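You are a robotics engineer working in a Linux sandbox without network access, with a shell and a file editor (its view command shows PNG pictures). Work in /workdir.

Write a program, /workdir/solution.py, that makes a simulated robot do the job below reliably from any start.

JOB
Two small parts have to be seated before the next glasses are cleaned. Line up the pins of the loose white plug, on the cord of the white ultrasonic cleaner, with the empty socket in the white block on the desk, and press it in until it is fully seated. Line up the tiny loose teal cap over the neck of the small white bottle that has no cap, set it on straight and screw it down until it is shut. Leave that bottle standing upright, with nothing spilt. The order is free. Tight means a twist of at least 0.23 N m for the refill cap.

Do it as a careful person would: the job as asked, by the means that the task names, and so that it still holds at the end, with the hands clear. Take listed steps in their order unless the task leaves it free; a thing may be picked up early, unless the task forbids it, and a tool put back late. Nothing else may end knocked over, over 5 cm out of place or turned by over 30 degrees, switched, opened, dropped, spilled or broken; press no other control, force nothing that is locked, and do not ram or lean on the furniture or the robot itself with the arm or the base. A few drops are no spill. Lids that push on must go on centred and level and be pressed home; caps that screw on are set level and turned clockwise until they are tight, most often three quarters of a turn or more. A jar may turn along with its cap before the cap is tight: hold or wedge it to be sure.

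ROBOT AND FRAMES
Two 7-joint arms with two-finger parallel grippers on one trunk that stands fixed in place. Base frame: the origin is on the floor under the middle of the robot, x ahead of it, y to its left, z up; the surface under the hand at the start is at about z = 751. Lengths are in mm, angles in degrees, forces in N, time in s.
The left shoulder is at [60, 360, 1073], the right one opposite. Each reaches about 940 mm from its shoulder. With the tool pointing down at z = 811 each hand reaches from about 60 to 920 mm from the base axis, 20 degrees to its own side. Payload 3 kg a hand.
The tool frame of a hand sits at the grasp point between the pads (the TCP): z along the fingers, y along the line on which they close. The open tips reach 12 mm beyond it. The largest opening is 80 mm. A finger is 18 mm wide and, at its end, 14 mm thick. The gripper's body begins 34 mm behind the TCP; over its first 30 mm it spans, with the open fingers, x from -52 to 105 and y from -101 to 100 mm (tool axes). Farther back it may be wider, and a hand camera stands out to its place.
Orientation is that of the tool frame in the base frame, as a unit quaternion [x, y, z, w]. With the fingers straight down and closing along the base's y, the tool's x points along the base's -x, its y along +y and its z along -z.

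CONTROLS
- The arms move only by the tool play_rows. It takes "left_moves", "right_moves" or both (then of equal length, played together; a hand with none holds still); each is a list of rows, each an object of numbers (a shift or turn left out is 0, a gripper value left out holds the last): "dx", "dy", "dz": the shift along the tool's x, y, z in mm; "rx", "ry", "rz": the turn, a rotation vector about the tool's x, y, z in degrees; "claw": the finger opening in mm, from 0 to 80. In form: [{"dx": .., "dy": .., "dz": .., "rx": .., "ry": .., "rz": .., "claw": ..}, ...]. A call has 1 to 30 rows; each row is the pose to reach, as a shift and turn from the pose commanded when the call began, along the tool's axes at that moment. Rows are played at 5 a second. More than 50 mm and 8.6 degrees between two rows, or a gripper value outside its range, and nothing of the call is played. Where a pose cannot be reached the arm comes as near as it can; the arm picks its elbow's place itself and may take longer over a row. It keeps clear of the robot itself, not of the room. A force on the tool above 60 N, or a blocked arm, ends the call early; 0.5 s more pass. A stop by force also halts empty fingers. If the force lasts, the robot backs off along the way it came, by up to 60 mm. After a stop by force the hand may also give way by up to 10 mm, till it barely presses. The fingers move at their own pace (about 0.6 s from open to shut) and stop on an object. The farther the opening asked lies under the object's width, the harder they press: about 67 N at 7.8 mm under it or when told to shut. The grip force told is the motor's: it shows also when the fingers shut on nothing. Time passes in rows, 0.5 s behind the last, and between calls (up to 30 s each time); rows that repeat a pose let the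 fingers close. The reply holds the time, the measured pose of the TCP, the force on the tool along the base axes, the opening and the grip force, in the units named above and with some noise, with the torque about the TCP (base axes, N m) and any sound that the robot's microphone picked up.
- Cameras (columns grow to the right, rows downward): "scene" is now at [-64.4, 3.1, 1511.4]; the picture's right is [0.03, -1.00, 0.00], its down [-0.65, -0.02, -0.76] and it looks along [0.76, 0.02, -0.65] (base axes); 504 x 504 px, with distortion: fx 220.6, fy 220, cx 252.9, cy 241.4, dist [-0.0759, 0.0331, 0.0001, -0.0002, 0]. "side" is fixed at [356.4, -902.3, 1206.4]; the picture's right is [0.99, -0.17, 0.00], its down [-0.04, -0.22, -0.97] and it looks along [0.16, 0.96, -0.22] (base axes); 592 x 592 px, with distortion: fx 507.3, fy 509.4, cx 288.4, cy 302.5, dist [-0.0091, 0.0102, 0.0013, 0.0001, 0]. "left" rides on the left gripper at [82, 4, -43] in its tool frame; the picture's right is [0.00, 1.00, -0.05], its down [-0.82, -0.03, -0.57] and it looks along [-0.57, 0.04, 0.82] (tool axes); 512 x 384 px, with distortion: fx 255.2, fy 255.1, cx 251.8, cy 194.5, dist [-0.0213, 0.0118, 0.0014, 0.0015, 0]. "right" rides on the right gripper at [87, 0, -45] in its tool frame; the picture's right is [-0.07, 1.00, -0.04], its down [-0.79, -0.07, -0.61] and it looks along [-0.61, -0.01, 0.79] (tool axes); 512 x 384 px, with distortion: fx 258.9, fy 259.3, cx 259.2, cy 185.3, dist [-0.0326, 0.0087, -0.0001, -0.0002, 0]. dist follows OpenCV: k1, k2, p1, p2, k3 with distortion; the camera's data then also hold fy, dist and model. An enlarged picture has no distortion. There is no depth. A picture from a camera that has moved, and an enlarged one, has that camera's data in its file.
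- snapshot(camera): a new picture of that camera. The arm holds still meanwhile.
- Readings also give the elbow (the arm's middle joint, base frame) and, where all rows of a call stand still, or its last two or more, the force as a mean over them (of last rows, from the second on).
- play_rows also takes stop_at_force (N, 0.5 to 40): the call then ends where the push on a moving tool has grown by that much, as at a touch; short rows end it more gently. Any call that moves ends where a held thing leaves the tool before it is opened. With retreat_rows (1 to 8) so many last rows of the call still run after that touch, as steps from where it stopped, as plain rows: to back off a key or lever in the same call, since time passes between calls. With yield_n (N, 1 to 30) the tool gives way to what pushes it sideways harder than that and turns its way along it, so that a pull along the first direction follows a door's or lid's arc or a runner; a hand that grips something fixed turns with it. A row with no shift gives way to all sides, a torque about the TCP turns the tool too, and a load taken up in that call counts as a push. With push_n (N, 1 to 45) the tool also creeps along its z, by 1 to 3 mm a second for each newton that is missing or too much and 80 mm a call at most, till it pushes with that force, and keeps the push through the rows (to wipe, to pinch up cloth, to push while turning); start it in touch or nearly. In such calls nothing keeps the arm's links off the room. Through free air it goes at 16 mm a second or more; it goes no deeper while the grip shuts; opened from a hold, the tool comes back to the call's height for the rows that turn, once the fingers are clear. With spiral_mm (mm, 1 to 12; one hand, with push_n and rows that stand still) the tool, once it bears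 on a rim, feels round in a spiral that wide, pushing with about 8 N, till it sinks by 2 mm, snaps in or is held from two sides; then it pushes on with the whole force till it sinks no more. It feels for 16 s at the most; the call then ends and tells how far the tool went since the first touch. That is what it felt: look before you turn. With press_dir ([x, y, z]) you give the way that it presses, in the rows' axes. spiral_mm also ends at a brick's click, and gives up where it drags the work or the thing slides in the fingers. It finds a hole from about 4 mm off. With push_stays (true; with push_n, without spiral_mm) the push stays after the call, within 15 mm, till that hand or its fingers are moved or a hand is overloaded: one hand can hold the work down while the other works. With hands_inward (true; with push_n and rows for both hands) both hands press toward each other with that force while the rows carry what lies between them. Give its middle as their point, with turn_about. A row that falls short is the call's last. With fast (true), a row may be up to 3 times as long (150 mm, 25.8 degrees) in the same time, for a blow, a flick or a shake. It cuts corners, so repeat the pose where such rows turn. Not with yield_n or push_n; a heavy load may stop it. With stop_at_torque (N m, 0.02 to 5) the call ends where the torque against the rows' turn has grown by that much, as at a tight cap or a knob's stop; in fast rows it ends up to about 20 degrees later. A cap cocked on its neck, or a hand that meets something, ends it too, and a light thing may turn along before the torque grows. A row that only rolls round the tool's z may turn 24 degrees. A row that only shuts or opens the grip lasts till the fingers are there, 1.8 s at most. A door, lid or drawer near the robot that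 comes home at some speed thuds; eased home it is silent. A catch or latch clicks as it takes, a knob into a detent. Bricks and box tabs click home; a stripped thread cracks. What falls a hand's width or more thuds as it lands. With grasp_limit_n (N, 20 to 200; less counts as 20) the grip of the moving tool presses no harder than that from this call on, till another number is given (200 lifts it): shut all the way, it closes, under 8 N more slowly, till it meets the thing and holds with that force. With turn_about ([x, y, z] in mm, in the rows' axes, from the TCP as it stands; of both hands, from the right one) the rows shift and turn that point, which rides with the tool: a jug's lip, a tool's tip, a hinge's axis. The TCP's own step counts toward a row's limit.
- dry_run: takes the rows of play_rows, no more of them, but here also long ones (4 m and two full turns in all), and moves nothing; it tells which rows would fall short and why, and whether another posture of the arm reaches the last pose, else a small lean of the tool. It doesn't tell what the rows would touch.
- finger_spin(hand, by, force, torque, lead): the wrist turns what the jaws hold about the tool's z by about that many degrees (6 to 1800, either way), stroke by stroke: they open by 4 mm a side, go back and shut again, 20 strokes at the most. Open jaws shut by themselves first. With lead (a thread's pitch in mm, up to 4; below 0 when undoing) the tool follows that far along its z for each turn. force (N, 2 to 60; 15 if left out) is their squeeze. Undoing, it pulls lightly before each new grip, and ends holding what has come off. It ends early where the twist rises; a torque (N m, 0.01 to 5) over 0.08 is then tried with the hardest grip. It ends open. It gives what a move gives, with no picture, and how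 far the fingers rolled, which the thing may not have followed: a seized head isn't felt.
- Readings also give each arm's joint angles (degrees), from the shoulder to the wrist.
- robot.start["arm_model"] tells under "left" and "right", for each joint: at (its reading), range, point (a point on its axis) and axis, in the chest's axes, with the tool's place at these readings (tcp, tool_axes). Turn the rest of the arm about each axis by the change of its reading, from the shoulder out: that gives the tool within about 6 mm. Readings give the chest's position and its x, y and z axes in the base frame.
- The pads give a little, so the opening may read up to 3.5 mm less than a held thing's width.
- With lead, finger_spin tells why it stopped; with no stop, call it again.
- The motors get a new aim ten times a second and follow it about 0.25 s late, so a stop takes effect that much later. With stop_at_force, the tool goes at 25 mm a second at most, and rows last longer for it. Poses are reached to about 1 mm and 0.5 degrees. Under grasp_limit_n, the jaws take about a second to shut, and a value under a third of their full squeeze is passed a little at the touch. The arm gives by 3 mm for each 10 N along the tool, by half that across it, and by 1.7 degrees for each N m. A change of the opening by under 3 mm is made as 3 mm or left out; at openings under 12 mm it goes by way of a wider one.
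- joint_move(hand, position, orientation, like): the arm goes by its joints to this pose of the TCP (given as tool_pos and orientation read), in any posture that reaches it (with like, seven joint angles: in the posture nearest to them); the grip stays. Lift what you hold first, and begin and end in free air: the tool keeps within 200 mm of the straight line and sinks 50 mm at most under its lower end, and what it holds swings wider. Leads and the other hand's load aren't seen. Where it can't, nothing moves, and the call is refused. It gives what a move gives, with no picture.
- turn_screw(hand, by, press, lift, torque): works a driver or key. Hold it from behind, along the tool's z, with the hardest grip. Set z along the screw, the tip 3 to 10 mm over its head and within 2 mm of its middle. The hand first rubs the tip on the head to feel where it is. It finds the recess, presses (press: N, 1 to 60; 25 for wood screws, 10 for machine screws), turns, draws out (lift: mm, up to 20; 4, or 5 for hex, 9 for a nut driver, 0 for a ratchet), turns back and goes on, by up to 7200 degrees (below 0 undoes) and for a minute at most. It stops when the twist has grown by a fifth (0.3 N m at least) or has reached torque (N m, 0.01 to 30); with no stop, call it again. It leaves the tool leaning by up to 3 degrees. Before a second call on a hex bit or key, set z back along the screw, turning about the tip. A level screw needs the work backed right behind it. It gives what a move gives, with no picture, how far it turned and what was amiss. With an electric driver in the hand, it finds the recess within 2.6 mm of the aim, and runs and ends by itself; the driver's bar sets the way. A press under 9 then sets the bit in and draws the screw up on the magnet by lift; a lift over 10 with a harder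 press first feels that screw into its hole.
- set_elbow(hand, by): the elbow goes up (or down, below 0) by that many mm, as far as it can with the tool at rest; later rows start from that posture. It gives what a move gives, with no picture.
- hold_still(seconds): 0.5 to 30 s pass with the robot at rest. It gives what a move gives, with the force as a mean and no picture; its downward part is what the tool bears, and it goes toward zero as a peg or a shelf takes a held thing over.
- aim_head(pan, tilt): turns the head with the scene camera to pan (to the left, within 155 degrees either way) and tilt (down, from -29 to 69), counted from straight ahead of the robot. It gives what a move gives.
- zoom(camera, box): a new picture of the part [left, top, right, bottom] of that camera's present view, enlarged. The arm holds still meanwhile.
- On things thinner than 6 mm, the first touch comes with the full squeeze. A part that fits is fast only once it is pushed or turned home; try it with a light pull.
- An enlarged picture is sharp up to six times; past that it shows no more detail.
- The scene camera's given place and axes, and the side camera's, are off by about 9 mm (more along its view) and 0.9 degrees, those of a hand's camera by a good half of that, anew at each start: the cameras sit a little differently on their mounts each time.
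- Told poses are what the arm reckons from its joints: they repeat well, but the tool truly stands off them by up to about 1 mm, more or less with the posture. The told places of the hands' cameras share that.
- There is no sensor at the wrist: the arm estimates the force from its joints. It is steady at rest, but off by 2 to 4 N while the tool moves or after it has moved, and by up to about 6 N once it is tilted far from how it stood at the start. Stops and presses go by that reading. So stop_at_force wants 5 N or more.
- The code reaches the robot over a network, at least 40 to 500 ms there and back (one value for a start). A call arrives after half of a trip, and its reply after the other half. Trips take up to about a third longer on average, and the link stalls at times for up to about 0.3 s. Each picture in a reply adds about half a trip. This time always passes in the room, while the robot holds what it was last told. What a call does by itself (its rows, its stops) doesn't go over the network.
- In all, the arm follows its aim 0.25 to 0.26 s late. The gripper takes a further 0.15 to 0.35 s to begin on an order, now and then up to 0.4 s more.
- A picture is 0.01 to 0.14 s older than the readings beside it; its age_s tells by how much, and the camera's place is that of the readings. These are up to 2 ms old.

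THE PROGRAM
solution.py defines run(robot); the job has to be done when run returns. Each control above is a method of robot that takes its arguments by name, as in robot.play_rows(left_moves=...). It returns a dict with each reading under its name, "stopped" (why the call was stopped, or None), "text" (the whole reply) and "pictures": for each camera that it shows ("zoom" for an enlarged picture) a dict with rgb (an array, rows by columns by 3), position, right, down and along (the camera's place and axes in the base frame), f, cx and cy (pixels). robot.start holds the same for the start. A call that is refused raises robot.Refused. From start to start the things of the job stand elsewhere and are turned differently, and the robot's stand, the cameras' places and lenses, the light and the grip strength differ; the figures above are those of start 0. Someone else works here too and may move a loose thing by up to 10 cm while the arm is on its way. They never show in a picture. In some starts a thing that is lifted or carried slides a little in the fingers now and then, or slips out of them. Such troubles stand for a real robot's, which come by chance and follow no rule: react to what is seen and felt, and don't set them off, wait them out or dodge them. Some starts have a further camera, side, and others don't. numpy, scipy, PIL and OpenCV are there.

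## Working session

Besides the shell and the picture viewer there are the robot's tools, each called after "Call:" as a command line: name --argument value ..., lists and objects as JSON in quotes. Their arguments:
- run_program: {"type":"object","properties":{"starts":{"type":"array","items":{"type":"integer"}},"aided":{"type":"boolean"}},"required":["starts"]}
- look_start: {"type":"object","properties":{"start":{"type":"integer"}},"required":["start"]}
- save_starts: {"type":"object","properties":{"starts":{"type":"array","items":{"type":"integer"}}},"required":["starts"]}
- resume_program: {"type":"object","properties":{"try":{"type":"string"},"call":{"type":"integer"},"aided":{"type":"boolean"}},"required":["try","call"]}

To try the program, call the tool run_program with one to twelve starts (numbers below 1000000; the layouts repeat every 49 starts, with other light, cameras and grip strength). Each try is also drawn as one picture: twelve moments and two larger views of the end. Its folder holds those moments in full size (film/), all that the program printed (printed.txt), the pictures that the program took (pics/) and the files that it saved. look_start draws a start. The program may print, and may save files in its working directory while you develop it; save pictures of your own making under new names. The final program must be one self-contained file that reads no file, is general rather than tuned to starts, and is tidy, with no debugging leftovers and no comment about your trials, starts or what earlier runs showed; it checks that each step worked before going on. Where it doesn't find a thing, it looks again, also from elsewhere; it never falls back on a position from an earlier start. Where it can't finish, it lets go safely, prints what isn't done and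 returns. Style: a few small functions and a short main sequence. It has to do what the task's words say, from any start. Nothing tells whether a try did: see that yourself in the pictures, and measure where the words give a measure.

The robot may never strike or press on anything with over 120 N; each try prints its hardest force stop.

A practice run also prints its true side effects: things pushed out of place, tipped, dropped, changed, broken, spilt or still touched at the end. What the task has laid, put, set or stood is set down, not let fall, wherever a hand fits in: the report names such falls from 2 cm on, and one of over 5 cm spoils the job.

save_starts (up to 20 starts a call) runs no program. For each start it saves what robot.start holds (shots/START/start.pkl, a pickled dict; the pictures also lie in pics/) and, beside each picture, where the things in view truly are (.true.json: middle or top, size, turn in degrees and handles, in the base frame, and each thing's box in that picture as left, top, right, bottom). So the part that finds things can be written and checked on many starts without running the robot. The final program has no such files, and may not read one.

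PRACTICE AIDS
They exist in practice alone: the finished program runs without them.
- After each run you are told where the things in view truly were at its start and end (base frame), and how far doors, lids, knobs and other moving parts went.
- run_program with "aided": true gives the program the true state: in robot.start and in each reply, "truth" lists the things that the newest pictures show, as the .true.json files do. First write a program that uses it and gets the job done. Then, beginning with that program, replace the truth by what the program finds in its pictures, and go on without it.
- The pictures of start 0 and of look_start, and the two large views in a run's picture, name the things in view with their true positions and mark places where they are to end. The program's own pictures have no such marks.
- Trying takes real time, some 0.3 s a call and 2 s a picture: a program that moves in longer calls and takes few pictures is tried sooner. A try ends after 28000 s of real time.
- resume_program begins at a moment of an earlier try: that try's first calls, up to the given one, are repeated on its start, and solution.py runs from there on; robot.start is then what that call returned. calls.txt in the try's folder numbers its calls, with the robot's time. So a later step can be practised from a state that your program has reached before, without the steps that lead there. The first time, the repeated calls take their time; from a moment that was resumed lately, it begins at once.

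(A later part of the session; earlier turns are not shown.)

```bash
cd /workdir && grep -E "stroke|TROUBLE|take|screw" runs/090_start519/log.txt | cut -c1-200 | tail -130
```

```text
#232 plan_screwing Plan(2.48 right [ 67.  30.   8. 120. -95.  68. -32.] [421.5 161.9 799.7] z[ 0.94 -0.   -0.34] h-0) | Plan(3.95 left [ -0.  24.   4. 124.  41.  85.  25.] [424.3 161.9 856.6] z[-0.85 
#260 stroke -0.04 [428.6 162.5 858.5] gap 22 F [-0.7  0.1  4. ] 
#266 stroke -0.26 [428.9 162.7 856.8] gap 22 F [-0.9 -1.3  3.3] 
#273 stroke -0.04 [428.9 162.6 857.7] gap 22 F [-1.2 -1.3  3.3] 
#279 stroke 0.04 [429.2 162.5 857.6] gap 22 F [-1.3 -0.6  3.1] 
#286 stroke -0.02 [429.2 162.6 856.8] gap 22 F [-0.7  0.1  3.6] 
#293 stroke -0.24 [428.4 162.4 856.8] gap 22 F [-1.  0.  4.] 
#300 stroke -0.03 [429.4 162.8 856.4] gap 22 F [-0.7 -0.3  4. ] 
#307 stroke 0.00 [429.  162.3 856.6] gap 22 F [0.  0.6 3.5] 
#314 stroke 0.11 [428.6 162.  855.5] gap 22 F [0.2 0.9 3.2] 
#330 stroke 0.05 [429.1 162.6 856.1] gap 45 F [0.5 0.9 3.4] 
#337 stroke -0.01 [429.  162.2 853.9] gap 22 F [-0.6  0.   3.1] 
#344 stroke 0.06 [429.4 162.6 854. ] gap 22 F [-0.6 -0.3  3.6] 
#351 stroke 0.05 [429.3 162.2 854.4] gap 22 F [ 0.  -0.9  2.9] 
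#357 stroke 0.18 [428.8 162.5 854.4] gap 22 F [ 0.2 -1.5  3.7] 
#373 stroke 0.14 [429.  162.3 855.1] gap 45 F [ 0.2 -1.6  3.3] 
#380 stroke 0.21 [428.7 162.2 854. ] gap 22 F [-0.4  0.5  3.5] 
#396 stroke 0.11 [428.9 162.1 853.8] gap 45 F [-0.3  1.4  3. ] 
#409 screw_cap FAILED the cap did not become tight
TROUBLE shut_bottle the cap did not become tight 
#418 plan_screwing Plan(2.60 right [  78.   22.  -13.  133. -135.   48.  -15.] [422.  161.5 799.7] z[ 0.81  0.47 -0.34] h30) | Plan(4.10 left [ -2.  11.   2. 144.  64.  71.  25.] [424.4 162.9 856.6] z
#447 stroke 0.15 [428.4 163.4 852.7] gap 22 F [-2.8 -0.6  2.8] 
#463 stroke 0.07 [429.5 163.4 854.6] gap 45 F [-3.3 -0.5  3.7] 
#470 stroke 0.10 [428.9 164.  851.6] gap 22 F [-2.3 -0.6  3.8] 
#477 stroke 0.11 [429.1 163.  852.4] gap 22 F [-2.  -1.   3.2] 
#490 stroke 0.21 [429.1 163.4 853.4] gap 45 F [-1.3  0.2  4. ] 
#497 stroke 0.24 [429.9 163.9 852.6] gap 22 F [-1.4  0.1  3.4] 
#513 stroke 0.11 [428.8 162.8 852.9] gap 45 F [-1.2  0.1  4. ] 
#520 stroke 0.10 [430.3 164.  852.9] gap 22 F [-1.7  0.1  2.9] 
#536 stroke 0.13 [429.6 163.3 852.8] gap 45 F [-1.9 -0.3  3.1] 
#540 stroke 0.10 [429.9 163.9 852.1] gap 22 F [-0.5 -0.2  3.1] 
#547 stroke 0.15 [430.4 163.9 851.3] gap 22 F [-0.5  0.   3.5] 
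#563 stroke 0.14 [429.5 163.5 853. ] gap 45 F [ 0.1 -0.8  2.4] 
#570 stroke 0.16 [430.  163.6 851.3] gap 22 F [-1.  -1.4  2.4] 
#586 stroke 0.14 [429.1 162.5 852.1] gap 45 F [-0.7 -1.5  2.2] 
#593 stroke 0.24 [430.2 163.8 851.4] gap 22 F [-0.6 -1.   1.7] 
#609 stroke 0.11 [429.1 162.9 851.7] gap 45 F [-1.2 -1.1  1.5] 
#616 stroke 0.14 [429.2 163.5 850.4] gap 22 F [-0.2 -1.7  1.7] 
#632 stroke 0.14 [428.9 162.8 851.5] gap 45 F [-0.5 -1.6  2.2] 
#639 stroke 0.15 [430.1 164.  850.5] gap 22 F [-1.9 -2.1  2.2] 
#653 stroke 0.16 [428.9 163.1 850.9] gap 45 F [-1.5 -0.8  1.9] 
#660 stroke 0.12 [429.8 163.4 850.3] gap 22 F [-1.1 -0.8  2.1] 
#676 stroke 0.14 [429.4 164.  850.9] gap 45 F [-1.5 -1.4  2.7] 
#683 stroke 0.10 [428.9 163.3 850. ] gap 22 F [ 0.1 -1.   2.6] 
#690 stroke 0.05 [429.6 163.7 850.3] gap 22 F [-0.9 -1.3  2.9] 
#702 screw_cap FAILED the cap did not become tight
TROUBLE shut_bottle the cap did not become tight 
#711 plan_screwing Plan(2.51 right [  80.   24.  -12.  136. -136.   60.  -11.] [422.3 162.4 806.3] z[ 0.85  0.49 -0.21] h30) | Plan(4.68 left [  5.  19.   4. 125.  32.  79.  26.] [424.8 163.9 856.6] z
#740 stroke -0.10 [426.5 164.6 866.3] gap 22 F [-0.6 -1.7  4.1] 
#747 stroke 0.19 [426.2 165.4 865.9] gap 22 F [-0.8 -1.8  4.8] 
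#763 stroke 0.18 [429.  163.1 864.8] gap 45 F [-1.1 -1.2  4.9] 
#768 stroke 0.05 [426.7 164.9 865.5] gap 22 F [-0.1 -1.7  5.7] 
#775 stroke 0.18 [425.6 165.6 865.6] gap 22 F [ 0.5 -1.7  5.8] 
#790 stroke 0.31 [429.2 162.9 863.4] gap 45 F [ 0.8 -1.3  4.4] 
#796 stroke 0.34 [429.3 162.5 863.5] gap 45 F [ 0.3 -1.2  4.2] 
#805 screw_cap   
```

```bash
cd /workdir && awk '/#24[0-9] |#25[0-9] |#3[5-9][0-9] |#7[2-9][0-9] /' runs/090_start519/long.txt | cut -c1-220; grep -E "NOTE|measure" runs/090_start519/log.txt | tail -30 | cut -c1-200
```

```text
   #240 play_ r 345.0 [377.0, 162.9, 829.1] F [-0.9, 0.8, 1.6] Tz 0.09 -0.28 gap 70.2 0.1 [ 66.  37.   7. 116. -98.  68. -29.]  
   #241 zoom right
#241 measure Fit(0.80 [428.6 162.3 749.4] z[0. 0. 1.] h180) bottle right 
   #242 play_ r 348.5 [426.2, 162.0, 800.3] F [-1.6, 0.6, 3.8] Tz 0.09 -0.21 gap 70.2 0.2 [  63.   43.    5.  111. -103.   65.  -28.] {'stop_at_force': 12} 
   #243 play_ r 349.4 [426.2, 163.2, 800.3] F [-1.3, 0.6, 3.9] Tz 0.09 -0.21 gap 70.2 0.1 [  63.   43.    5.  111. -103.   65.  -28.]  
   #244 play_ r 350.6 [425.6, 161.4, 800.3] F [-0.8, 1.9, 4.3] Tz 0.08 -0.55 gap 70.2 0.0 [  63.   42.    5.  111. -103.   65.  -28.]  
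   #245 play_ r 351.9 [425.4, 162.4, 800.5] F [-1.0, 1.4, 4.3] Tz 0.08 -0.4 gap 70.2 0.0 [  63.   42.    5.  111. -103.   64.  -29.]  
   #246 play_ r 353.1 [426.4, 162.4, 800.3] F [-1.3, 0.7, 4.4] Tz 0.08 -0.33 gap 70.2 0.0 [  63.   43.    5.  111. -103.   65.  -28.]  
   #247 play_ r 354.9 [426.3, 162.5, 800.3] F [-1.1, 0.8, 4.4] Tz 0.08 -0.31 gap 41.0 28.9 [  63.   43.    5.  111. -103.   65.  -28.]  
   #248 play_ l 356.9 [400.3, 480.3, 1199.6] F [0.1, 1.2, -0.1] Tz 0.03 -0.33 gap 40.0 0.1 [ -6. -37. -10. 134.  -6.  82. -13.]  
   #249 joint l 359.0 [433.2, 370.5, 1120.6] F [0.6, 0.7, 1.7] Tz 0.03 -0.24 gap 40.0 0.1 [ -6. -19.  -6. 131.  19.  91.  -0.]  
   #250 joint l 360.3 [461.0, 268.4, 1012.8] F [1.1, -0.2, 2.0] Tz -0.22 -0.29 gap 40.0 0.1 [ -2.  -2.  -1. 132.  35.  85.  13.]  
   #251 joint l 361.9 [461.7, 198.6, 884.8] F [-0.3, -0.3, 4.0] Tz 0.09 -0.32 gap 40.0 0.0 [ -1.  24.   5. 124.  41.  84.  25.]  
   #252 zoom left
#252 measure Fit(0.99 [428.9 162.5 845.9] z[0. 0. 1.] h180) cap left 
   #253 play_ l 365.3 [428.7, 163.3, 859.1] F [1.2, 0.2, 2.1] Tz 0.1 -0.32 gap 40.0 0.0 [  2.  24.   7. 129.  44.  78.  24.] {'stop_at_force': 12} 
   #254 play_ l 366.2 [428.6, 162.5, 858.0] F [-0.5, -0.1, 2.9] Tz 0.14 -0.33 gap 40.0 0.0 [  2.  24.   7. 129.  44.  78.  24.]  
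   #255 play_ l 367.4 [429.1, 162.6, 859.1] F [0.1, -0.4, 3.4] Tz 0.12 -0.31 gap 40.0 0.1 [  2.  24.   7. 129.  44.  78.  24.]  
   #256 play_ l 368.7 [429.0, 162.9, 859.2] F [0.7, 0.0, 2.2] Tz 0.09 -0.32 gap 40.0 0.0 [  2.  24.   7. 129.  44.  78.  24.]  
   #257 play_ l 369.9 [429.0, 161.6, 859.2] F [-0.7, 1.2, 0.5] Tz 0.17 -0.31 gap 40.0 0.1 [  2.  24.   7. 129.  45.  78.  24.]  
   #258 play_ l 372.1 [428.8, 161.7, 859.2] F [-0.8, 1.5, 0.6] Tz 0.16 -0.3 gap 25.0 18.1 [  2.  24.   7. 129.  45.  78.  24.]  
   #259 play_ l 374.6 [428.6, 162.4, 858.5] F [-1.5, 4.0, 7.6] Tz 0.2 -0.26 gap 25.0 18.2 [ 13.  36.  12. 106.   4.  99.  10.] {'push_n': 6} 
   #350 play_ l 519.8 [429.4, 162.4, 854.4] F [0.7, 3.6, 2.6] Tz 0.4 -0.24 gap 24.8 17.8 [ 11.  37.  14. 106.   3.  99.  12.] {'push_n': 6} 
   #351 play_ l 520.9 [429.3, 162.2, 854.4] F [0.0, 2.8, 2.8] Tz 0.13 -0.15 gap 39.8 0.1 [ 11.  37.  14. 106.   2.  99.  12.]  
#351 stroke 0.05 [429.3 162.2 854.4] gap 22 F [ 0.  -0.9  2.9] 
   #352 play_ l 523.3 [429.0, 163.3, 854.7] F [-1.0, -1.2, 1.6] Tz -0.02 -0.11 gap 39.8 0.0 [ -1.  24.  10. 129.  44.  77.  24.]  
   #353 play_ l 524.6 [428.6, 162.1, 854.7] F [-0.4, -0.5, 0.3] Tz 0.03 -0.12 gap 39.8 0.1 [ -1.  24.  10. 129.  44.  77.  24.]  
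   #354 play_ l 525.8 [428.8, 162.4, 854.8] F [1.4, -0.5, 3.2] Tz 0.0 -0.1 gap 39.8 0.1 [ -1.  24.  10. 129.  44.  77.  24.]  
   #355 play_ l 528.0 [428.9, 162.5, 854.9] F [1.4, -0.7, 3.4] Tz -0.01 -0.1 gap 24.8 18.4 [ -1.  24.  10. 129.  44.  77.  24.]  
   #356 play_ l 530.4 [429.0, 162.5, 854.4] F [1.1, 1.4, 5.6] Tz 0.47 -0.29 gap 24.8 18.4 [ 11.  37.  14. 106.   3.  99.  12.] {'push_n': 6} 
   #357 play_ l 531.5 [428.8, 162.5, 854.4] F [-0.3, 2.5, 3.3] Tz 0.31 -0.11 gap 39.8 0.1 [ 11.  37.  14. 106.   3.  99.  11.]  
#357 stroke 0.18 [428.8 162.5 854.4] gap 22 F [ 0.2 -1.5  3.7] 
   #358 play_ l 533.9 [428.9, 162.6, 854.4] F [1.5, -1.3, 2.7] Tz -0.24 0.01 gap 39.8 0.1 [ -1.  25.  10. 129.  43.  77.  25.]  
   #359 play_ l 535.2 [428.9, 162.5, 854.9] F [0.0, -0.9, 2.2] Tz -0.12 0.0 gap 39.8 0.0 [ -1.  24.  10. 129.  44.  77.  24.]  
   #360 play_ l 536.4 [428.7, 162.4, 854.7] F [0.4, -0.9, 2.5] Tz -0.14 0.01 gap 39.8 0.0 [ -1.  24.  10. 129.  44.  77.  24.]  
   #361 play_ l 537.7 [429.4, 162.7, 855.1] F [0.7, 0.0, 2.1] Tz -0.08 0.03 gap 39.8 0.0 [ -1.  24.  10. 129.  44.  77.  25.]  
   #362 play_ l 539.0 [429.4, 162.8, 855.0] F [1.9, -1.7, 2.4] Tz -0.27 0.02 gap 24.5 30.2 [ -1.  25.  10. 129.  44.  77.  24.]  
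   #363 play_ l 539.8 [429.5, 162.7, 855.0] F [0.3, -0.4, 2.9] Tz 0.01 -0.15 gap 24.5 29.5 [ -1.  25.  10. 128.  43.  78.  24.]  
   #364 play_ l 540.6 [429.4, 162.6, 855.0] F [-0.1, 0.7, 2.5] Tz 0.27 -0.19 gap 24.5 29.7 [ -1.  25.  10. 128.  42.  78.  24.]  
   #365 play_ l 541.5 [429.5, 162.7, 855.1] F [2.5, -1.3, 1.9] Tz 0.18 -0.13 gap 24.5 29.5 [ -1.  25.  10. 127.  41.  78.  24.]  
   #366 play_ l 542.4 [429.7, 162.6, 855.2] F [0.3, -0.4, 2.3] Tz 0.25 -0.11 gap 24.5 29.9 [ -1.  26.  10. 127.  41.  79.  24.]  
   #367 play_ l 543.2 [429.0, 162.8, 855.1] F [3.1, 1.1, 3.2] Tz 0.26 -0.18 gap 24.5 30.0 [ -0.  26.  10. 126.  40.  80.  24.]  
   #368 play_ l 544.1 [429.5, 162.7, 855.2] F [1.5, -0.1, 3.1] Tz 0.26 -0.21 gap 24.3 30.2 [ -0.  26.  10. 126.  39.  80.  24.]  
   #369 play_ l 544.9 [428.6, 162.6, 855.1] F [1.3, -0.2, 3.3] Tz 0.15 -0.04 gap 24.5 30.2 [ -0.  27.  10. 125.  38.  81.  24.]  
   #370 play_ l 545.8 [429.1, 162.3, 855.1] F [-0.5, -0.1, 3.6] Tz 0.23 -0.1 gap 24.3 30.2 [  0.  27.  10. 125.  38.  81.  24.]  
   #371 play_ l 546.6 [429.1, 162.2, 855.1] F [-0.3, -0.6, 2.8] Tz 0.22 -0.1 gap 24.3 29.5 [  0.  27.  11. 124.  37.  81.  24.]  
   #372 play_ l 547.5 [429.1, 162.3, 855.1] F [0.1, 0.5, 3.6] Tz 0.23 -0.16 gap 24.3 30.0 [  0.  28.  11. 124.  36.  82.  24.]  
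   #373 play_ l 548.7 [429.0, 162.3, 855.1] F [0.3, 0.1, 3.5] Tz 0.1 -0.02 gap 40.3 0.0 [  0.  28.  11. 124.  36.  82.  24.]  
#373 stroke 0.14 [429.  162.3 855.1] gap 45 F [ 0.2 -1.6  3.3] 
   #374 play_ l 550.0 [429.2, 163.0, 854.7] F [1.4, -0.2, 1.3] Tz 0.06 -0.01 gap 40.3 0.0 [ -1.  24.  10. 129.  43.  77.  24.]  
   #375 play_ l 551.2 [428.2, 162.4, 854.5] F [-0.2, -1.4, 1.6] Tz 0.12 -0.02 gap 40.3 0.2 [ -1.  24.  10. 129.  44.  77.  24.]  
   #376 play_ l 552.5 [429.4, 162.7, 854.4] F [-0.1, -0.6, 3.3] Tz 0.05 0.01 gap 40.3 0.1 [ -1.  24.  10. 129.  44.  77.  24.]  
   #377 play_ l 553.7 [428.6, 162.8, 854.6] F [0.1, -0.2, 1.9] Tz 0.01 -0.01 gap 40.3 0.2 [ -1.  24.  10. 129.  44.  77.  24.]  
   #378 play_ l 555.9 [428.7, 162.1, 854.5] F [0.5, -0.8, 1.9] Tz -0.03 0.01 gap 25.0 17.7 [ -1.  24.  10. 129.  44.  77.  24.]  
   #379 play_ l 558.4 [428.9, 162.4, 854.0] F [0.1, 3.3, 2.5] Tz 0.45 -0.41 gap 25.0 18.4 [ 11.  37.  14. 106.   2.  99.  12.] {'push_n': 6} 
   #380 play_ l 559.6 [428.7, 162.2, 854.0] F [0.1, 1.5, 2.3] Tz 0.21 -0.2 gap 39.8 0.0 [ 11.  37.  14. 106.   2.  99.  12.]  
#380 stroke 0.21 [428.7 162.2 854. ] gap 22 F [-0.4  0.5  3.5] 
   #381 play_ l 562.1 [428.7, 162.9, 854.4] F [0.5, -0.8, 2.9] Tz -0.16 -0.25 gap 39.8 0.0 [ -1.  24.  10. 129.  44.  77.  24.]  
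   #382 play_ l 563.3 [428.9, 161.7, 854.3] F [1.1, 0.3, 3.1] Tz 0.04 -0.27 gap 39.8 0.0 [ -1.  25.  11. 129.  44.  77.  24.]  
   #383 play_ l 564.6 [428.6, 162.9, 854.9] F [0.6, -0.7, 2.1] Tz 0.01 -0.25 gap 39.8 0.1 [ -1.  24.  10. 129.  44.  77.  24.]  
   #384 play_ l 565.9 [428.9, 162.7, 853.7] F [0.9, -0.5, 2.3] Tz -0.05 -0.26 gap 39.8 0.0 [ -1.  24.  10. 129.  43.  77.  24.]  
   #385 play_ l 567.1 [429.1, 162.7, 853.6] F [0.8, -0.9, 2.4] Tz 0.03 -0.19 gap 24.6 29.9 [ -1.  25.  10. 129.  43.  77.  25.]  
   #386 play_ l 568.0 [429.3, 162.5, 853.6] F [1.1, -0.1, 2.3] Tz 0.18 -0.36 gap 24.6 29.9 [ -1.  25.  10. 128.  43.  77.  25.]  
   #387 play_ l 568.8 [429.3, 162.4, 853.6] F [-0.5, -1.2, 3.7] Tz 0.13 -0.49 gap 24.6 29.7 [ -1.  25.  10. 128.  42.  78.  24.]  
   #388 play_ l 569.6 [429.1, 162.3, 853.6] F [0.5, -0.3, 2.3] Tz 0.14 -0.52 gap 24.6 30.2 [ -1.  25.  10. 128.  41.  78.  24.]  
   #389 play_ l 570.5 [429.1, 162.2, 853.7] F [0.4, 0.0, 2.7] Tz 0.1 -0.49 gap 24.5 30.3 [ -1.  26.  11. 127.  41.  79.  24.]  
   #390 play_ l 571.4 [429.1, 162.1, 853.7] F [0.3, -1.4, 1.5] Tz 0.05 -0.46 gap 24.5 30.2 [ -0.  26.  11. 126.  40.  79.  24.]  
   #391 play_ l 572.2 [428.7, 162.3, 853.7] F [-0.1, -0.8, 2.6] Tz 0.14 -0.44 gap 24.5 29.9 [ -0.  26.  11. 126.  39.  80.  24.]  
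   #392 play_ l 573.0 [428.5, 162.4, 853.7] F [0.1, -2.7, 1.8] Tz 0.07 -0.46 gap 24.3 29.5 [ -0.  26.  11. 126.  38.  80.  24.]  
   #393 play_ l 573.9 [429.2, 162.0, 853.7] F [-1.3, -1.5, 2.7] Tz 0.17 -0.47 gap 24.3 29.6 [ -0.  27.  11. 125.  38.  80.  24.]  
   #394 play_ l 574.8 [428.8, 162.2, 853.7] F [-0.6, -1.0, 3.5] Tz 0.09 -0.45 gap 24.3 30.0 [  0.  27.  11. 124.  37.  81.  24.]  
   #395 play_ l 575.6 [428.8, 162.2, 853.8] F [0.2, 0.6, 3.1] Tz 0.14 -0.41 gap 24.3 30.3 [  0.  27.  11. 124.  36.  81.  24.]  
   #396 play_ l 576.9 [428.9, 162.1, 853.8] F [2.1, 0.6, 2.4] Tz -0.01 -0.3 gap 40.3 0.0 [  0.  28.  11. 124.  36.  82.  23.]  
#396 stroke 0.11 [428.9 162.1 853.8] gap 45 F [-0.3  1.4  3. ] 
   #397 play_ l 578.1 [429.2, 163.6, 854.1] F [1.4, -0.3, 3.3] Tz 0.14 -0.29 gap 40.3 0.1 [ -1.  24.  10. 129.  44.  77.  24.]  
   #398 play_ l 579.4 [428.3, 162.5, 854.5] F [1.9, -1.4, 1.7] Tz 0.02 -0.29 gap 40.3 0.0 [ -1.  24.  10. 129.  43.  77.  24.]  
   #399 play_ l 580.6 [430.0, 162.0, 854.1] F [0.2, -1.3, 2.8] Tz -0.01 -0.36 gap 40.3 0.1 [ -1.  25.  10. 128.  43.  77.  24.]  
   #720 play_ r 1007.0 [380.9, 135.9, 830.6] F [-0.7, -1.7, 3.9] Tz -0.02 0.0 gap 69.8 0.1 [  76.   32.   -9.  132. -138.   62.   -8.]  
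   #721 zoom right
#721 measure Fit(0.78 [428.1 163.4 752.6] z[0. 0. 1.] h180) bottle right 
   #722 play_ r 1010.5 [425.3, 161.7, 810.3] F [-1.5, -2.2, 3.1] Tz 0.05 0.02 gap 69.8 0.1 [  73.   39.  -10.  122. -141.   58.   -8.] {'stop_at_force': 12} 
   #723 play_ r 1011.3 [425.1, 161.6, 810.2] F [-1.6, -2.2, 3.3] Tz 0.06 0.0 gap 69.8 0.0 [  73.   39.  -10.  122. -141.   58.   -8.]  
   #724 play_ r 1012.6 [426.2, 161.5, 810.1] F [-1.8, -1.8, 3.4] Tz 0.04 -0.03 gap 69.8 0.0 [  73.   39.  -10.  122. -141.   58.   -8.]  
   #725 play_ r 1013.8 [425.4, 162.4, 810.2] F [-1.7, -2.1, 2.6] Tz 0.04 -0.01 gap 69.8 0.0 [  73.   39.  -10.  122. -141.   58.   -8.]  
   #726 play_ r 1015.1 [426.1, 161.8, 809.8] F [-1.7, -2.2, 1.9] Tz 0.04 0.02 gap 69.8 0.2 [  73.   39.  -10.  122. -141.   58.   -8.]  
   #727 play_ r 1017.0 [426.1, 161.7, 809.7] F [-1.8, -2.2, 2.0] Tz 0.06 0.02 gap 41.0 30.1 [  73.   39.  -10.  122. -141.   58.   -8.]  
   #728 play_ l 1017.9 [400.0, 480.0, 1200.0] F [0.1, 1.1, 0.1] Tz 0.05 0.02 gap 40.0 0.0 [-10. -36.  -7. 134.  -4.  83. -15.]  
   #729 joint l 1019.8 [466.1, 402.6, 1107.7] F [-0.2, 1.0, 0.8] Tz 0.13 -0.09 gap 40.0 0.0 [ -7. -16.  -1. 128.   4.  84.   3.]  
   #730 joint l 1021.1 [487.4, 291.9, 991.7] F [1.5, 1.9, 2.5] Tz 0.3 -0.1 gap 40.0 0.0 [ -2.   0.   4. 129.  18.  77.  15.]  
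   #731 joint l 1022.7 [462.2, 189.8, 895.2] F [0.9, 1.7, 2.4] Tz 0.21 -0.16 gap 40.0 0.2 [  5.  19.   5. 125.  32.  79.  26.]  
   #732 zoom left
#732 measure Fit(0.69 [429.  163.  851.5] z[0. 0. 1.] h180) cap left 
   #733 play_ l 1025.9 [429.4, 163.2, 863.9] F [0.0, -0.1, 2.4] Tz 0.41 -0.16 gap 40.0 0.1 [  7.  19.   7. 130.  35.  72.  25.] {'stop_at_force': 12} 
   #734 play_ l 1026.8 [429.3, 163.3, 865.3] F [-0.3, -1.3, 1.7] Tz 0.11 -0.12 gap 40.0 0.1 [  7.  19.   7. 130.  35.  72.  25.]  
   #735 play_ l 1028.0 [429.0, 162.8, 865.0] F [0.3, 0.3, 2.9] Tz 0.19 -0.14 gap 40.0 0.0 [  7.  19.   7. 130.  35.  72.  26.]  
   #736 play_ l 1029.3 [429.1, 163.1, 863.7] F [-0.3, 0.5, 1.9] Tz 0.27 -0.1 gap 40.0 0.0 [  7.  19.   7. 130.  35.  72.  25.]  
   #737 play_ l 1030.5 [428.7, 162.9, 865.1] F [1.5, 0.6, 0.7] Tz 0.13 -0.07 gap 40.0 0.0 [  7.  18.   7. 131.  35.  72.  25.]  
   #738 play_ l 1032.7 [428.7, 163.1, 865.2] F [1.9, 0.9, 1.0] Tz 0.13 -0.08 gap 23.8 17.5 [  7.  18.   7. 131.  35.  72.  25.]  
   #739 play_ l 1035.6 [426.2, 164.3, 866.4] F [-8.8, 8.3, 11.0] Tz 0.44 0.02 gap 18.4 14.2 [ 16.  27.  11. 115.  -2.  88.   5.] {'push_n': 6} 
   #740 play_ l 1037.5 [426.5, 164.6, 866.3] F [0.9, 2.6, 2.3] Tz 0.55 -0.05 gap 40.3 0.0 [ 16.  27.  12. 115.  -2.  88.   5.]  
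#740 stroke -0.10 [426.5 164.6 866.3] gap 22 F [-0.6 -1.7  4.1] 
   #741 play_ l 1039.9 [431.3, 161.0, 863.2] F [1.9, -1.0, 3.3] Tz -0.01 -0.1 gap 40.3 0.0 [  7.  19.   7. 130.  35.  72.  25.]  
   #742 play_ l 1041.2 [429.0, 163.3, 864.4] F [1.2, -1.3, 1.9] Tz 0.06 -0.09 gap 40.3 0.0 [  7.  19.   7. 131.  35.  72.  25.]  
   #743 play_ l 1042.4 [429.5, 162.5, 863.9] F [0.5, 0.4, 2.1] Tz 0.13 -0.07 gap 40.3 0.0 [  7.  19.   7. 130.  35.  72.  26.]  
   #744 play_ l 1043.7 [428.4, 163.4, 864.5] F [1.3, 0.6, 0.5] Tz 0.17 -0.08 gap 40.3 0.0 [  7.  19.   7. 131.  35.  72.  25.]  
   #745 play_ l 1045.7 [428.5, 163.1, 864.5] F [1.7, -0.8, 1.2] Tz 0.08 0.0 gap 24.0 17.5 [  7.  19.   7. 131.  35.  72.  25.]  
   #746 play_ l 1048.2 [426.1, 165.3, 866.2] F [-7.6, 6.7, 9.9] Tz 0.19 -0.19 gap 17.4 12.9 [ 16.  27.  12. 115.  -2.  88.   5.] {'push_n': 6} 
   #747 play_ l 1050.0 [426.2, 165.4, 865.9] F [-0.1, 1.7, 1.1] Tz 0.24 0.11 gap 39.8 0.1 [ 16.  27.  12. 115.  -2.  88.   5.]  
#747 stroke 0.19 [426.2 165.4 865.9] gap 22 F [-0.8 -1.8  4.8] 
   #748 play_ l 1052.4 [431.1, 161.1, 863.4] F [-0.3, 0.9, 2.5] Tz 0.15 0.11 gap 39.8 0.1 [  7.  19.   7. 130.  35.  72.  26.]  
   #749 play_ l 1053.7 [429.1, 162.8, 863.9] F [1.1, 0.9, 4.4] Tz 0.08 0.12 gap 39.8 0.0 [  6.  19.   7. 130.  35.  72.  25.]  
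   #750 play_ l 1054.9 [429.1, 162.4, 864.3] F [0.8, 0.3, 1.0] Tz 0.05 0.1 gap 39.8 0.2 [  6.  19.   7. 130.  35.  72.  26.]  
   #751 play_ l 1056.2 [429.1, 163.6, 864.4] F [1.1, 1.6, 2.4] Tz 0.23 0.1 gap 39.8 0.1 [  6.  19.   7. 130.  35.  72.  25.]  
   #752 play_ l 1057.4 [429.2, 163.5, 864.6] F [0.9, 1.5, 2.7] Tz 0.27 0.06 gap 23.8 29.8 [  6.  19.   7. 130.  35.  72.  25.]  
   #753 play_ l 1058.3 [429.4, 163.4, 864.6] F [1.5, -1.3, 0.5] Tz 0.28 -0.08 gap 23.8 29.7 [  6.  19.   7. 130.  34.  72.  25.]  
   #754 play_ l 1059.1 [429.4, 163.5, 864.6] F [0.8, -0.6, 2.1] Tz 0.32 -0.08 gap 23.8 30.0 [  6.  19.   7. 130.  34.  73.  25.]  
   #755 play_ l 1060.0 [429.6, 163.5, 864.6] F [1.2, 0.8, 1.1] Tz 0.42 -0.13 gap 23.8 29.8 [  7.  20.   7. 129.  33.  73.  25.]  
   #756 play_ l 1060.8 [429.7, 163.6, 864.7] F [1.2, 1.1, 3.1] Tz 0.38 -0.15 gap 23.8 29.9 [  7.  20.   8. 129.  32.  74.  25.]  
   #757 play_ l 1061.7 [429.3, 163.6, 864.7] F [1.7, -0.2, 2.0] Tz 0.37 -0.21 gap 23.8 30.5 [  7.  20.   8. 129.  32.  74.  24.]  
   #758 play_ l 1062.5 [429.6, 163.5, 864.8] F [0.6, 1.4, 1.6] Tz 0.53 -0.27 gap 23.8 30.3 [  7.  20.   8. 128.  31.  74.  24.]  
   #759 play_ l 1063.4 [429.7, 163.5, 864.8] F [0.8, 1.0, 2.3] Tz 0.47 -0.29 gap 23.8 30.5 [  7.  20.   8. 128.  31.  74.  24.]  
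   #760 play_ l 1064.2 [429.3, 163.4, 864.8] F [1.1, 1.0, 2.2] Tz 0.43 -0.33 gap 23.8 30.0 [  7.  20.   8. 128.  30.  75.  24.]  
   #761 play_ l 1065.1 [429.5, 163.3, 864.9] F [1.2, 1.6, 3.1] Tz 0.38 -0.27 gap 23.8 29.9 [  7.  21.   8. 127.  30.  75.  23.]  
   #762 play_ l 1065.9 [429.0, 163.3, 864.8] F [1.5, 0.2, 1.2] Tz 0.41 -0.28 gap 23.8 30.2 [  8.  21.   8. 127.  29.  75.  23.]  
   #763 play_ l 1067.2 [429.0, 163.1, 864.8] F [0.1, 1.2, 2.7] Tz 0.19 -0.1 gap 39.8 0.1 [  8.  21.   8. 127.  28.  76.  23.]  
#763 stroke 0.18 [429.  163.1 864.8] gap 45 F [-1.1 -1.2  4.9] 
   #764 play_ l 1068.4 [429.3, 163.4, 863.4] F [0.3, -1.0, 1.2] Tz 0.02 -0.09 gap 39.8 0.0 [  6.  19.   7. 130.  35.  72.  25.]  
   #765 play_ l 1069.7 [429.1, 162.9, 863.9] F [0.6, 0.3, 1.7] Tz 0.05 -0.09 gap 39.8 0.2 [  6.  19.   7. 130.  35.  72.  25.]  
   #766 play_ l 1071.8 [429.0, 163.1, 864.0] F [1.6, 0.8, 0.5] Tz 0.0 -0.11 gap 24.2 18.2 [  6.  19.   7. 130.  35.  72.  25.]  
   #767 play_ l 1074.8 [426.6, 164.8, 865.2] F [-6.3, 9.0, 10.6] Tz 0.38 -0.16 gap 20.0 17.4 [ 16.  28.  12. 115.  -2.  89.   5.] {'push_n': 6} 
   #768 play_ l 1076.5 [426.7, 164.9, 865.5] F [-0.4, 3.8, 3.7] Tz 0.35 0.12 gap 39.7 0.1 [ 16.  28.  12. 115.  -3.  89.   6.]  
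#768 stroke 0.05 [426.7 164.9 865.5] gap 22 F [-0.1 -1.7  5.7] 
   #769 play_ l 1079.0 [431.3, 160.8, 862.0] F [0.0, -0.8, 1.3] Tz -0.06 0.04 gap 39.7 0.1 [  6.  20.   8. 130.  35.  72.  25.]  
   #770 play_ l 1080.2 [428.4, 163.2, 863.9] F [0.7, 1.1, 1.3] Tz -0.04 0.03 gap 39.7 0.0 [  6.  19.   8. 131.  35.  72.  25.]  
   #771 play_ l 1081.5 [429.4, 163.1, 863.1] F [1.3, 0.3, 0.3] Tz -0.04 0.03 gap 39.7 0.0 [  6.  19.   8. 130.  35.  72.  26.]  
   #772 play_ l 1082.7 [429.2, 163.3, 864.6] F [-0.4, 0.4, 3.0] Tz 0.18 0.05 gap 39.7 0.0 [  6.  19.   8. 130.  35.  72.  25.]  
   #773 play_ l 1084.9 [429.0, 163.4, 863.8] F [1.4, 1.0, 2.2] Tz 0.1 0.1 gap 24.2 17.8 [  6.  19.   8. 130.  35.  72.  25.]  
   #774 play_ l 1087.9 [426.9, 164.9, 864.6] F [-6.1, 8.6, 9.4] Tz 0.61 -0.18 gap 20.6 16.1 [ 15.  28.  12. 115.  -2.  88.   5.] {'push_n': 6} 
   #775 play_ l 1090.0 [425.6, 165.6, 865.6] F [-1.0, 2.8, 2.8] Tz 0.38 0.0 gap 39.8 0.0 [ 15.  28.  12. 115.  -2.  88.   5.]  
#775 stroke 0.18 [425.6 165.6 865.6] gap 22 F [ 0.5 -1.7  5.8] 
   #776 play_ l 1092.5 [432.6, 160.2, 861.1] F [1.9, -0.3, 2.2] Tz 0.03 0.03 gap 39.8 0.1 [  6.  20.   8. 130.  35.  71.  25.]  
   #777 play_ l 1093.7 [429.0, 163.3, 864.6] F [0.9, 0.1, 1.9] Tz -0.04 0.03 gap 39.8 0.0 [  6.  19.   8. 131.  35.  71.  26.]  
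   #778 play_ l 1095.0 [428.8, 163.2, 863.1] F [0.5, -0.1, 1.8] Tz 0.11 0.03 gap 39.8 0.0 [  6.  19.   8. 130.  35.  72.  26.]  
   #779 play_ l 1096.2 [429.7, 162.7, 863.1] F [1.2, -0.1, 1.8] Tz 0.17 0.04 gap 39.8 0.0 [  6.  19.   8. 130.  35.  72.  25.]  
   #780 play_ l 1097.5 [429.6, 162.9, 863.2] F [0.4, 1.0, 2.7] Tz 0.2 0.02 gap 24.0 29.5 [  6.  19.   8. 130.  35.  72.  25.]  
   #781 play_ l 1098.3 [429.5, 163.0, 863.2] F [-0.3, 0.8, 3.0] Tz 0.11 -0.01 gap 24.0 29.9 [  6.  20.   8. 130.  34.  72.  25.]  
   #782 play_ l 1099.2 [429.5, 163.0, 863.2] F [-0.1, -0.8, 3.2] Tz -0.07 -0.02 gap 24.0 30.0 [  6.  20.   8. 129.  34.  73.  25.]  
   #783 play_ l 1100.0 [429.6, 163.0, 863.2] F [0.4, 0.3, 2.3] Tz 0.19 -0.18 gap 24.0 29.5 [  6.  20.   8. 129.  33.  73.  24.]  
   #784 play_ l 1100.9 [429.7, 163.1, 863.2] F [1.8, 1.3, 1.7] Tz 0.24 -0.22 gap 24.0 29.9 [  6.  20.   8. 128.  32.  74.  24.]  
   #785 play_ l 1101.7 [429.9, 162.6, 863.2] F [0.3, 2.7, 0.3] Tz 0.35 -0.3 gap 24.0 30.2 [  6.  20.   8. 128.  32.  74.  24.]  
   #786 play_ l 1102.6 [429.8, 163.0, 863.2] F [-0.2, 1.4, 0.9] Tz 0.42 -0.32 gap 24.0 30.5 [  6.  21.   8. 128.  31.  74.  24.]  
   #787 play_ l 1103.4 [430.0, 163.1, 863.2] F [-0.9, 1.3, 1.7] Tz 0.43 -0.35 gap 24.0 29.9 [  6.  21.   8. 127.  30.  75.  24.]  
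   #788 play_ l 1104.3 [429.6, 163.1, 863.2] F [1.0, 1.3, 1.9] Tz 0.48 -0.37 gap 24.0 29.9 [  7.  21.   8. 127.  30.  75.  23.]  
   #789 play_ l 1105.1 [430.0, 163.2, 863.2] F [1.1, 1.9, 2.5] Tz 0.57 -0.39 gap 24.2 30.1 [  7.  21.   8. 127.  29.  75.  23.]  
   #790 play_ l 1106.4 [429.2, 162.9, 863.4] F [0.5, 1.5, 0.8] Tz 0.22 -0.08 gap 40.2 0.0 [  7.  21.   8. 127.  29.  75.  23.]  
#790 stroke 0.31 [429.2 162.9 863.4] gap 45 F [ 0.8 -1.3  4.4] 
   #791 play_ l 1107.8 [429.2, 163.0, 863.5] F [0.6, 1.4, 0.8] Tz 0.19 -0.06 gap 24.0 30.0 [  7.  21.   8. 127.  29.  75.  23.]  
   #792 play_ l 1108.7 [429.3, 162.9, 863.5] F [0.1, 1.2, 1.1] Tz 0.34 -0.23 gap 24.0 29.9 [  7.  21.   8. 126.  28.  76.  23.]  
   #793 play_ l 1109.5 [429.3, 162.8, 863.5] F [-0.4, 1.9, 0.9] Tz 0.5 -0.4 gap 24.0 30.2 [  7.  22.   8. 126.  28.  76.  23.]  
   #794 play_ l 1110.4 [429.2, 162.9, 863.5] F [0.8, 2.1, 2.3] Tz 0.48 -0.43 gap 24.0 29.8 [  7.  22.   9. 126.  27.  76.  22.]  
   #795 play_ l 1111.2 [429.3, 162.7, 863.5] F [0.6, 1.3, 2.3] Tz 0.54 -0.49 gap 24.0 29.6 [  7.  22.   9. 125.  26.  77.  22.]  
   #796 play_ l 1112.5 [429.3, 162.5, 863.5] F [1.4, 1.0, 2.5] Tz 0.22 -0.15 gap 40.0 0.0 [  7.  22.   9. 125.  26.  77.  22.]  
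#796 stroke 0.34 [429.3 162.5 863.5] gap 45 F [ 0.3 -1.2  4.2] 
   #797 play_ l 1113.3 [429.3, 162.6, 863.5] F [1.5, 0.8, 2.5] Tz 0.19 -0.16 gap 40.0 0.1 [  7.  22.   9. 125.  26.  77.  22.]  
   #798 play_ l 1115.2 [472.0, 179.8, 901.5] F [-0.9, 1.1, 1.6] Tz 0.18 -0.17 gap 40.0 0.1 [  6.  23.   7. 117.  24.  85.  23.]  
   #799 joint l 1117.7 [466.9, 271.7, 931.5] F [0.7, -0.2, 1.6] Tz 0.01 -0.07 gap 40.0 0.0 [  1.   6.   4. 132.  19.  73.   9.]  
#63 measure Fit(1.00 [423.1 160.7 748.6] z[0. 0. 1.] h180) bottle scene 
#175 measure Fit(1.00 [423.1 160.7 748.6] z[0. 0. 1.] h180) bottle scene 
#200 measure Fit(0.99 [425.5  -6.7 749.7] z[0. 0. 1.] h180) cap right 
#206 measure Fit(0.99 [425.5  -5.6 748.3] z[0. 0. 1.] h180) cap right 
#215 measure Fit(1.00 [427.3 160.7 749.4] z[0. 0. 1.] h180) bottle right 
#231 measure Fit(0.86 [424.3 161.9 748.6] z[0. 0. 1.] h180) bottle scene 
#239 measure Fit(0.82 [428.5 162.1 749.6] z[0. 0. 1.] h180) bottle right 
#241 measure Fit(0.80 [428.6 162.3 749.4] z[0. 0. 1.] h180) bottle right 
#252 measure Fit(0.99 [428.9 162.5 845.9] z[0. 0. 1.] h180) cap left 
#417 measure Fit(0.86 [424.4 162.9 748.6] z[0. 0. 1.] h180) bottle scene 
#426 measure Fit(0.77 [428.3 162.7 752.4] z[0. 0. 1.] h180) bottle right 
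#428 measure Fit(0.72 [428.3 162.9 752.8] z[0. 0. 1.] h180) bottle right 
#439 measure Fit(0.99 [429.1 163.4 841.3] z[0. 0. 1.] h180) cap left 
#710 measure Fit(0.86 [424.8 163.9 748.6] z[0. 0. 1.] h180) bottle scene 
#719 measure Fit(0.78 [428.  163.4 751.7] z[0. 0. 1.] h180) bottle right 
#721 measure Fit(0.78 [428.1 163.4 752.6] z[0. 0. 1.] h180) bottle right 
#732 measure Fit(0.69 [429.  163.  851.5] z[0. 0. 1.] h180) cap left 
#813 measure Fit(0.86 [423.5 163.2 748.6] z[0. 0. 1.] h180) bottle scene 
NOTE CAP [ 0.  0. 47.] PLUG [-13.   1.   0.]
```

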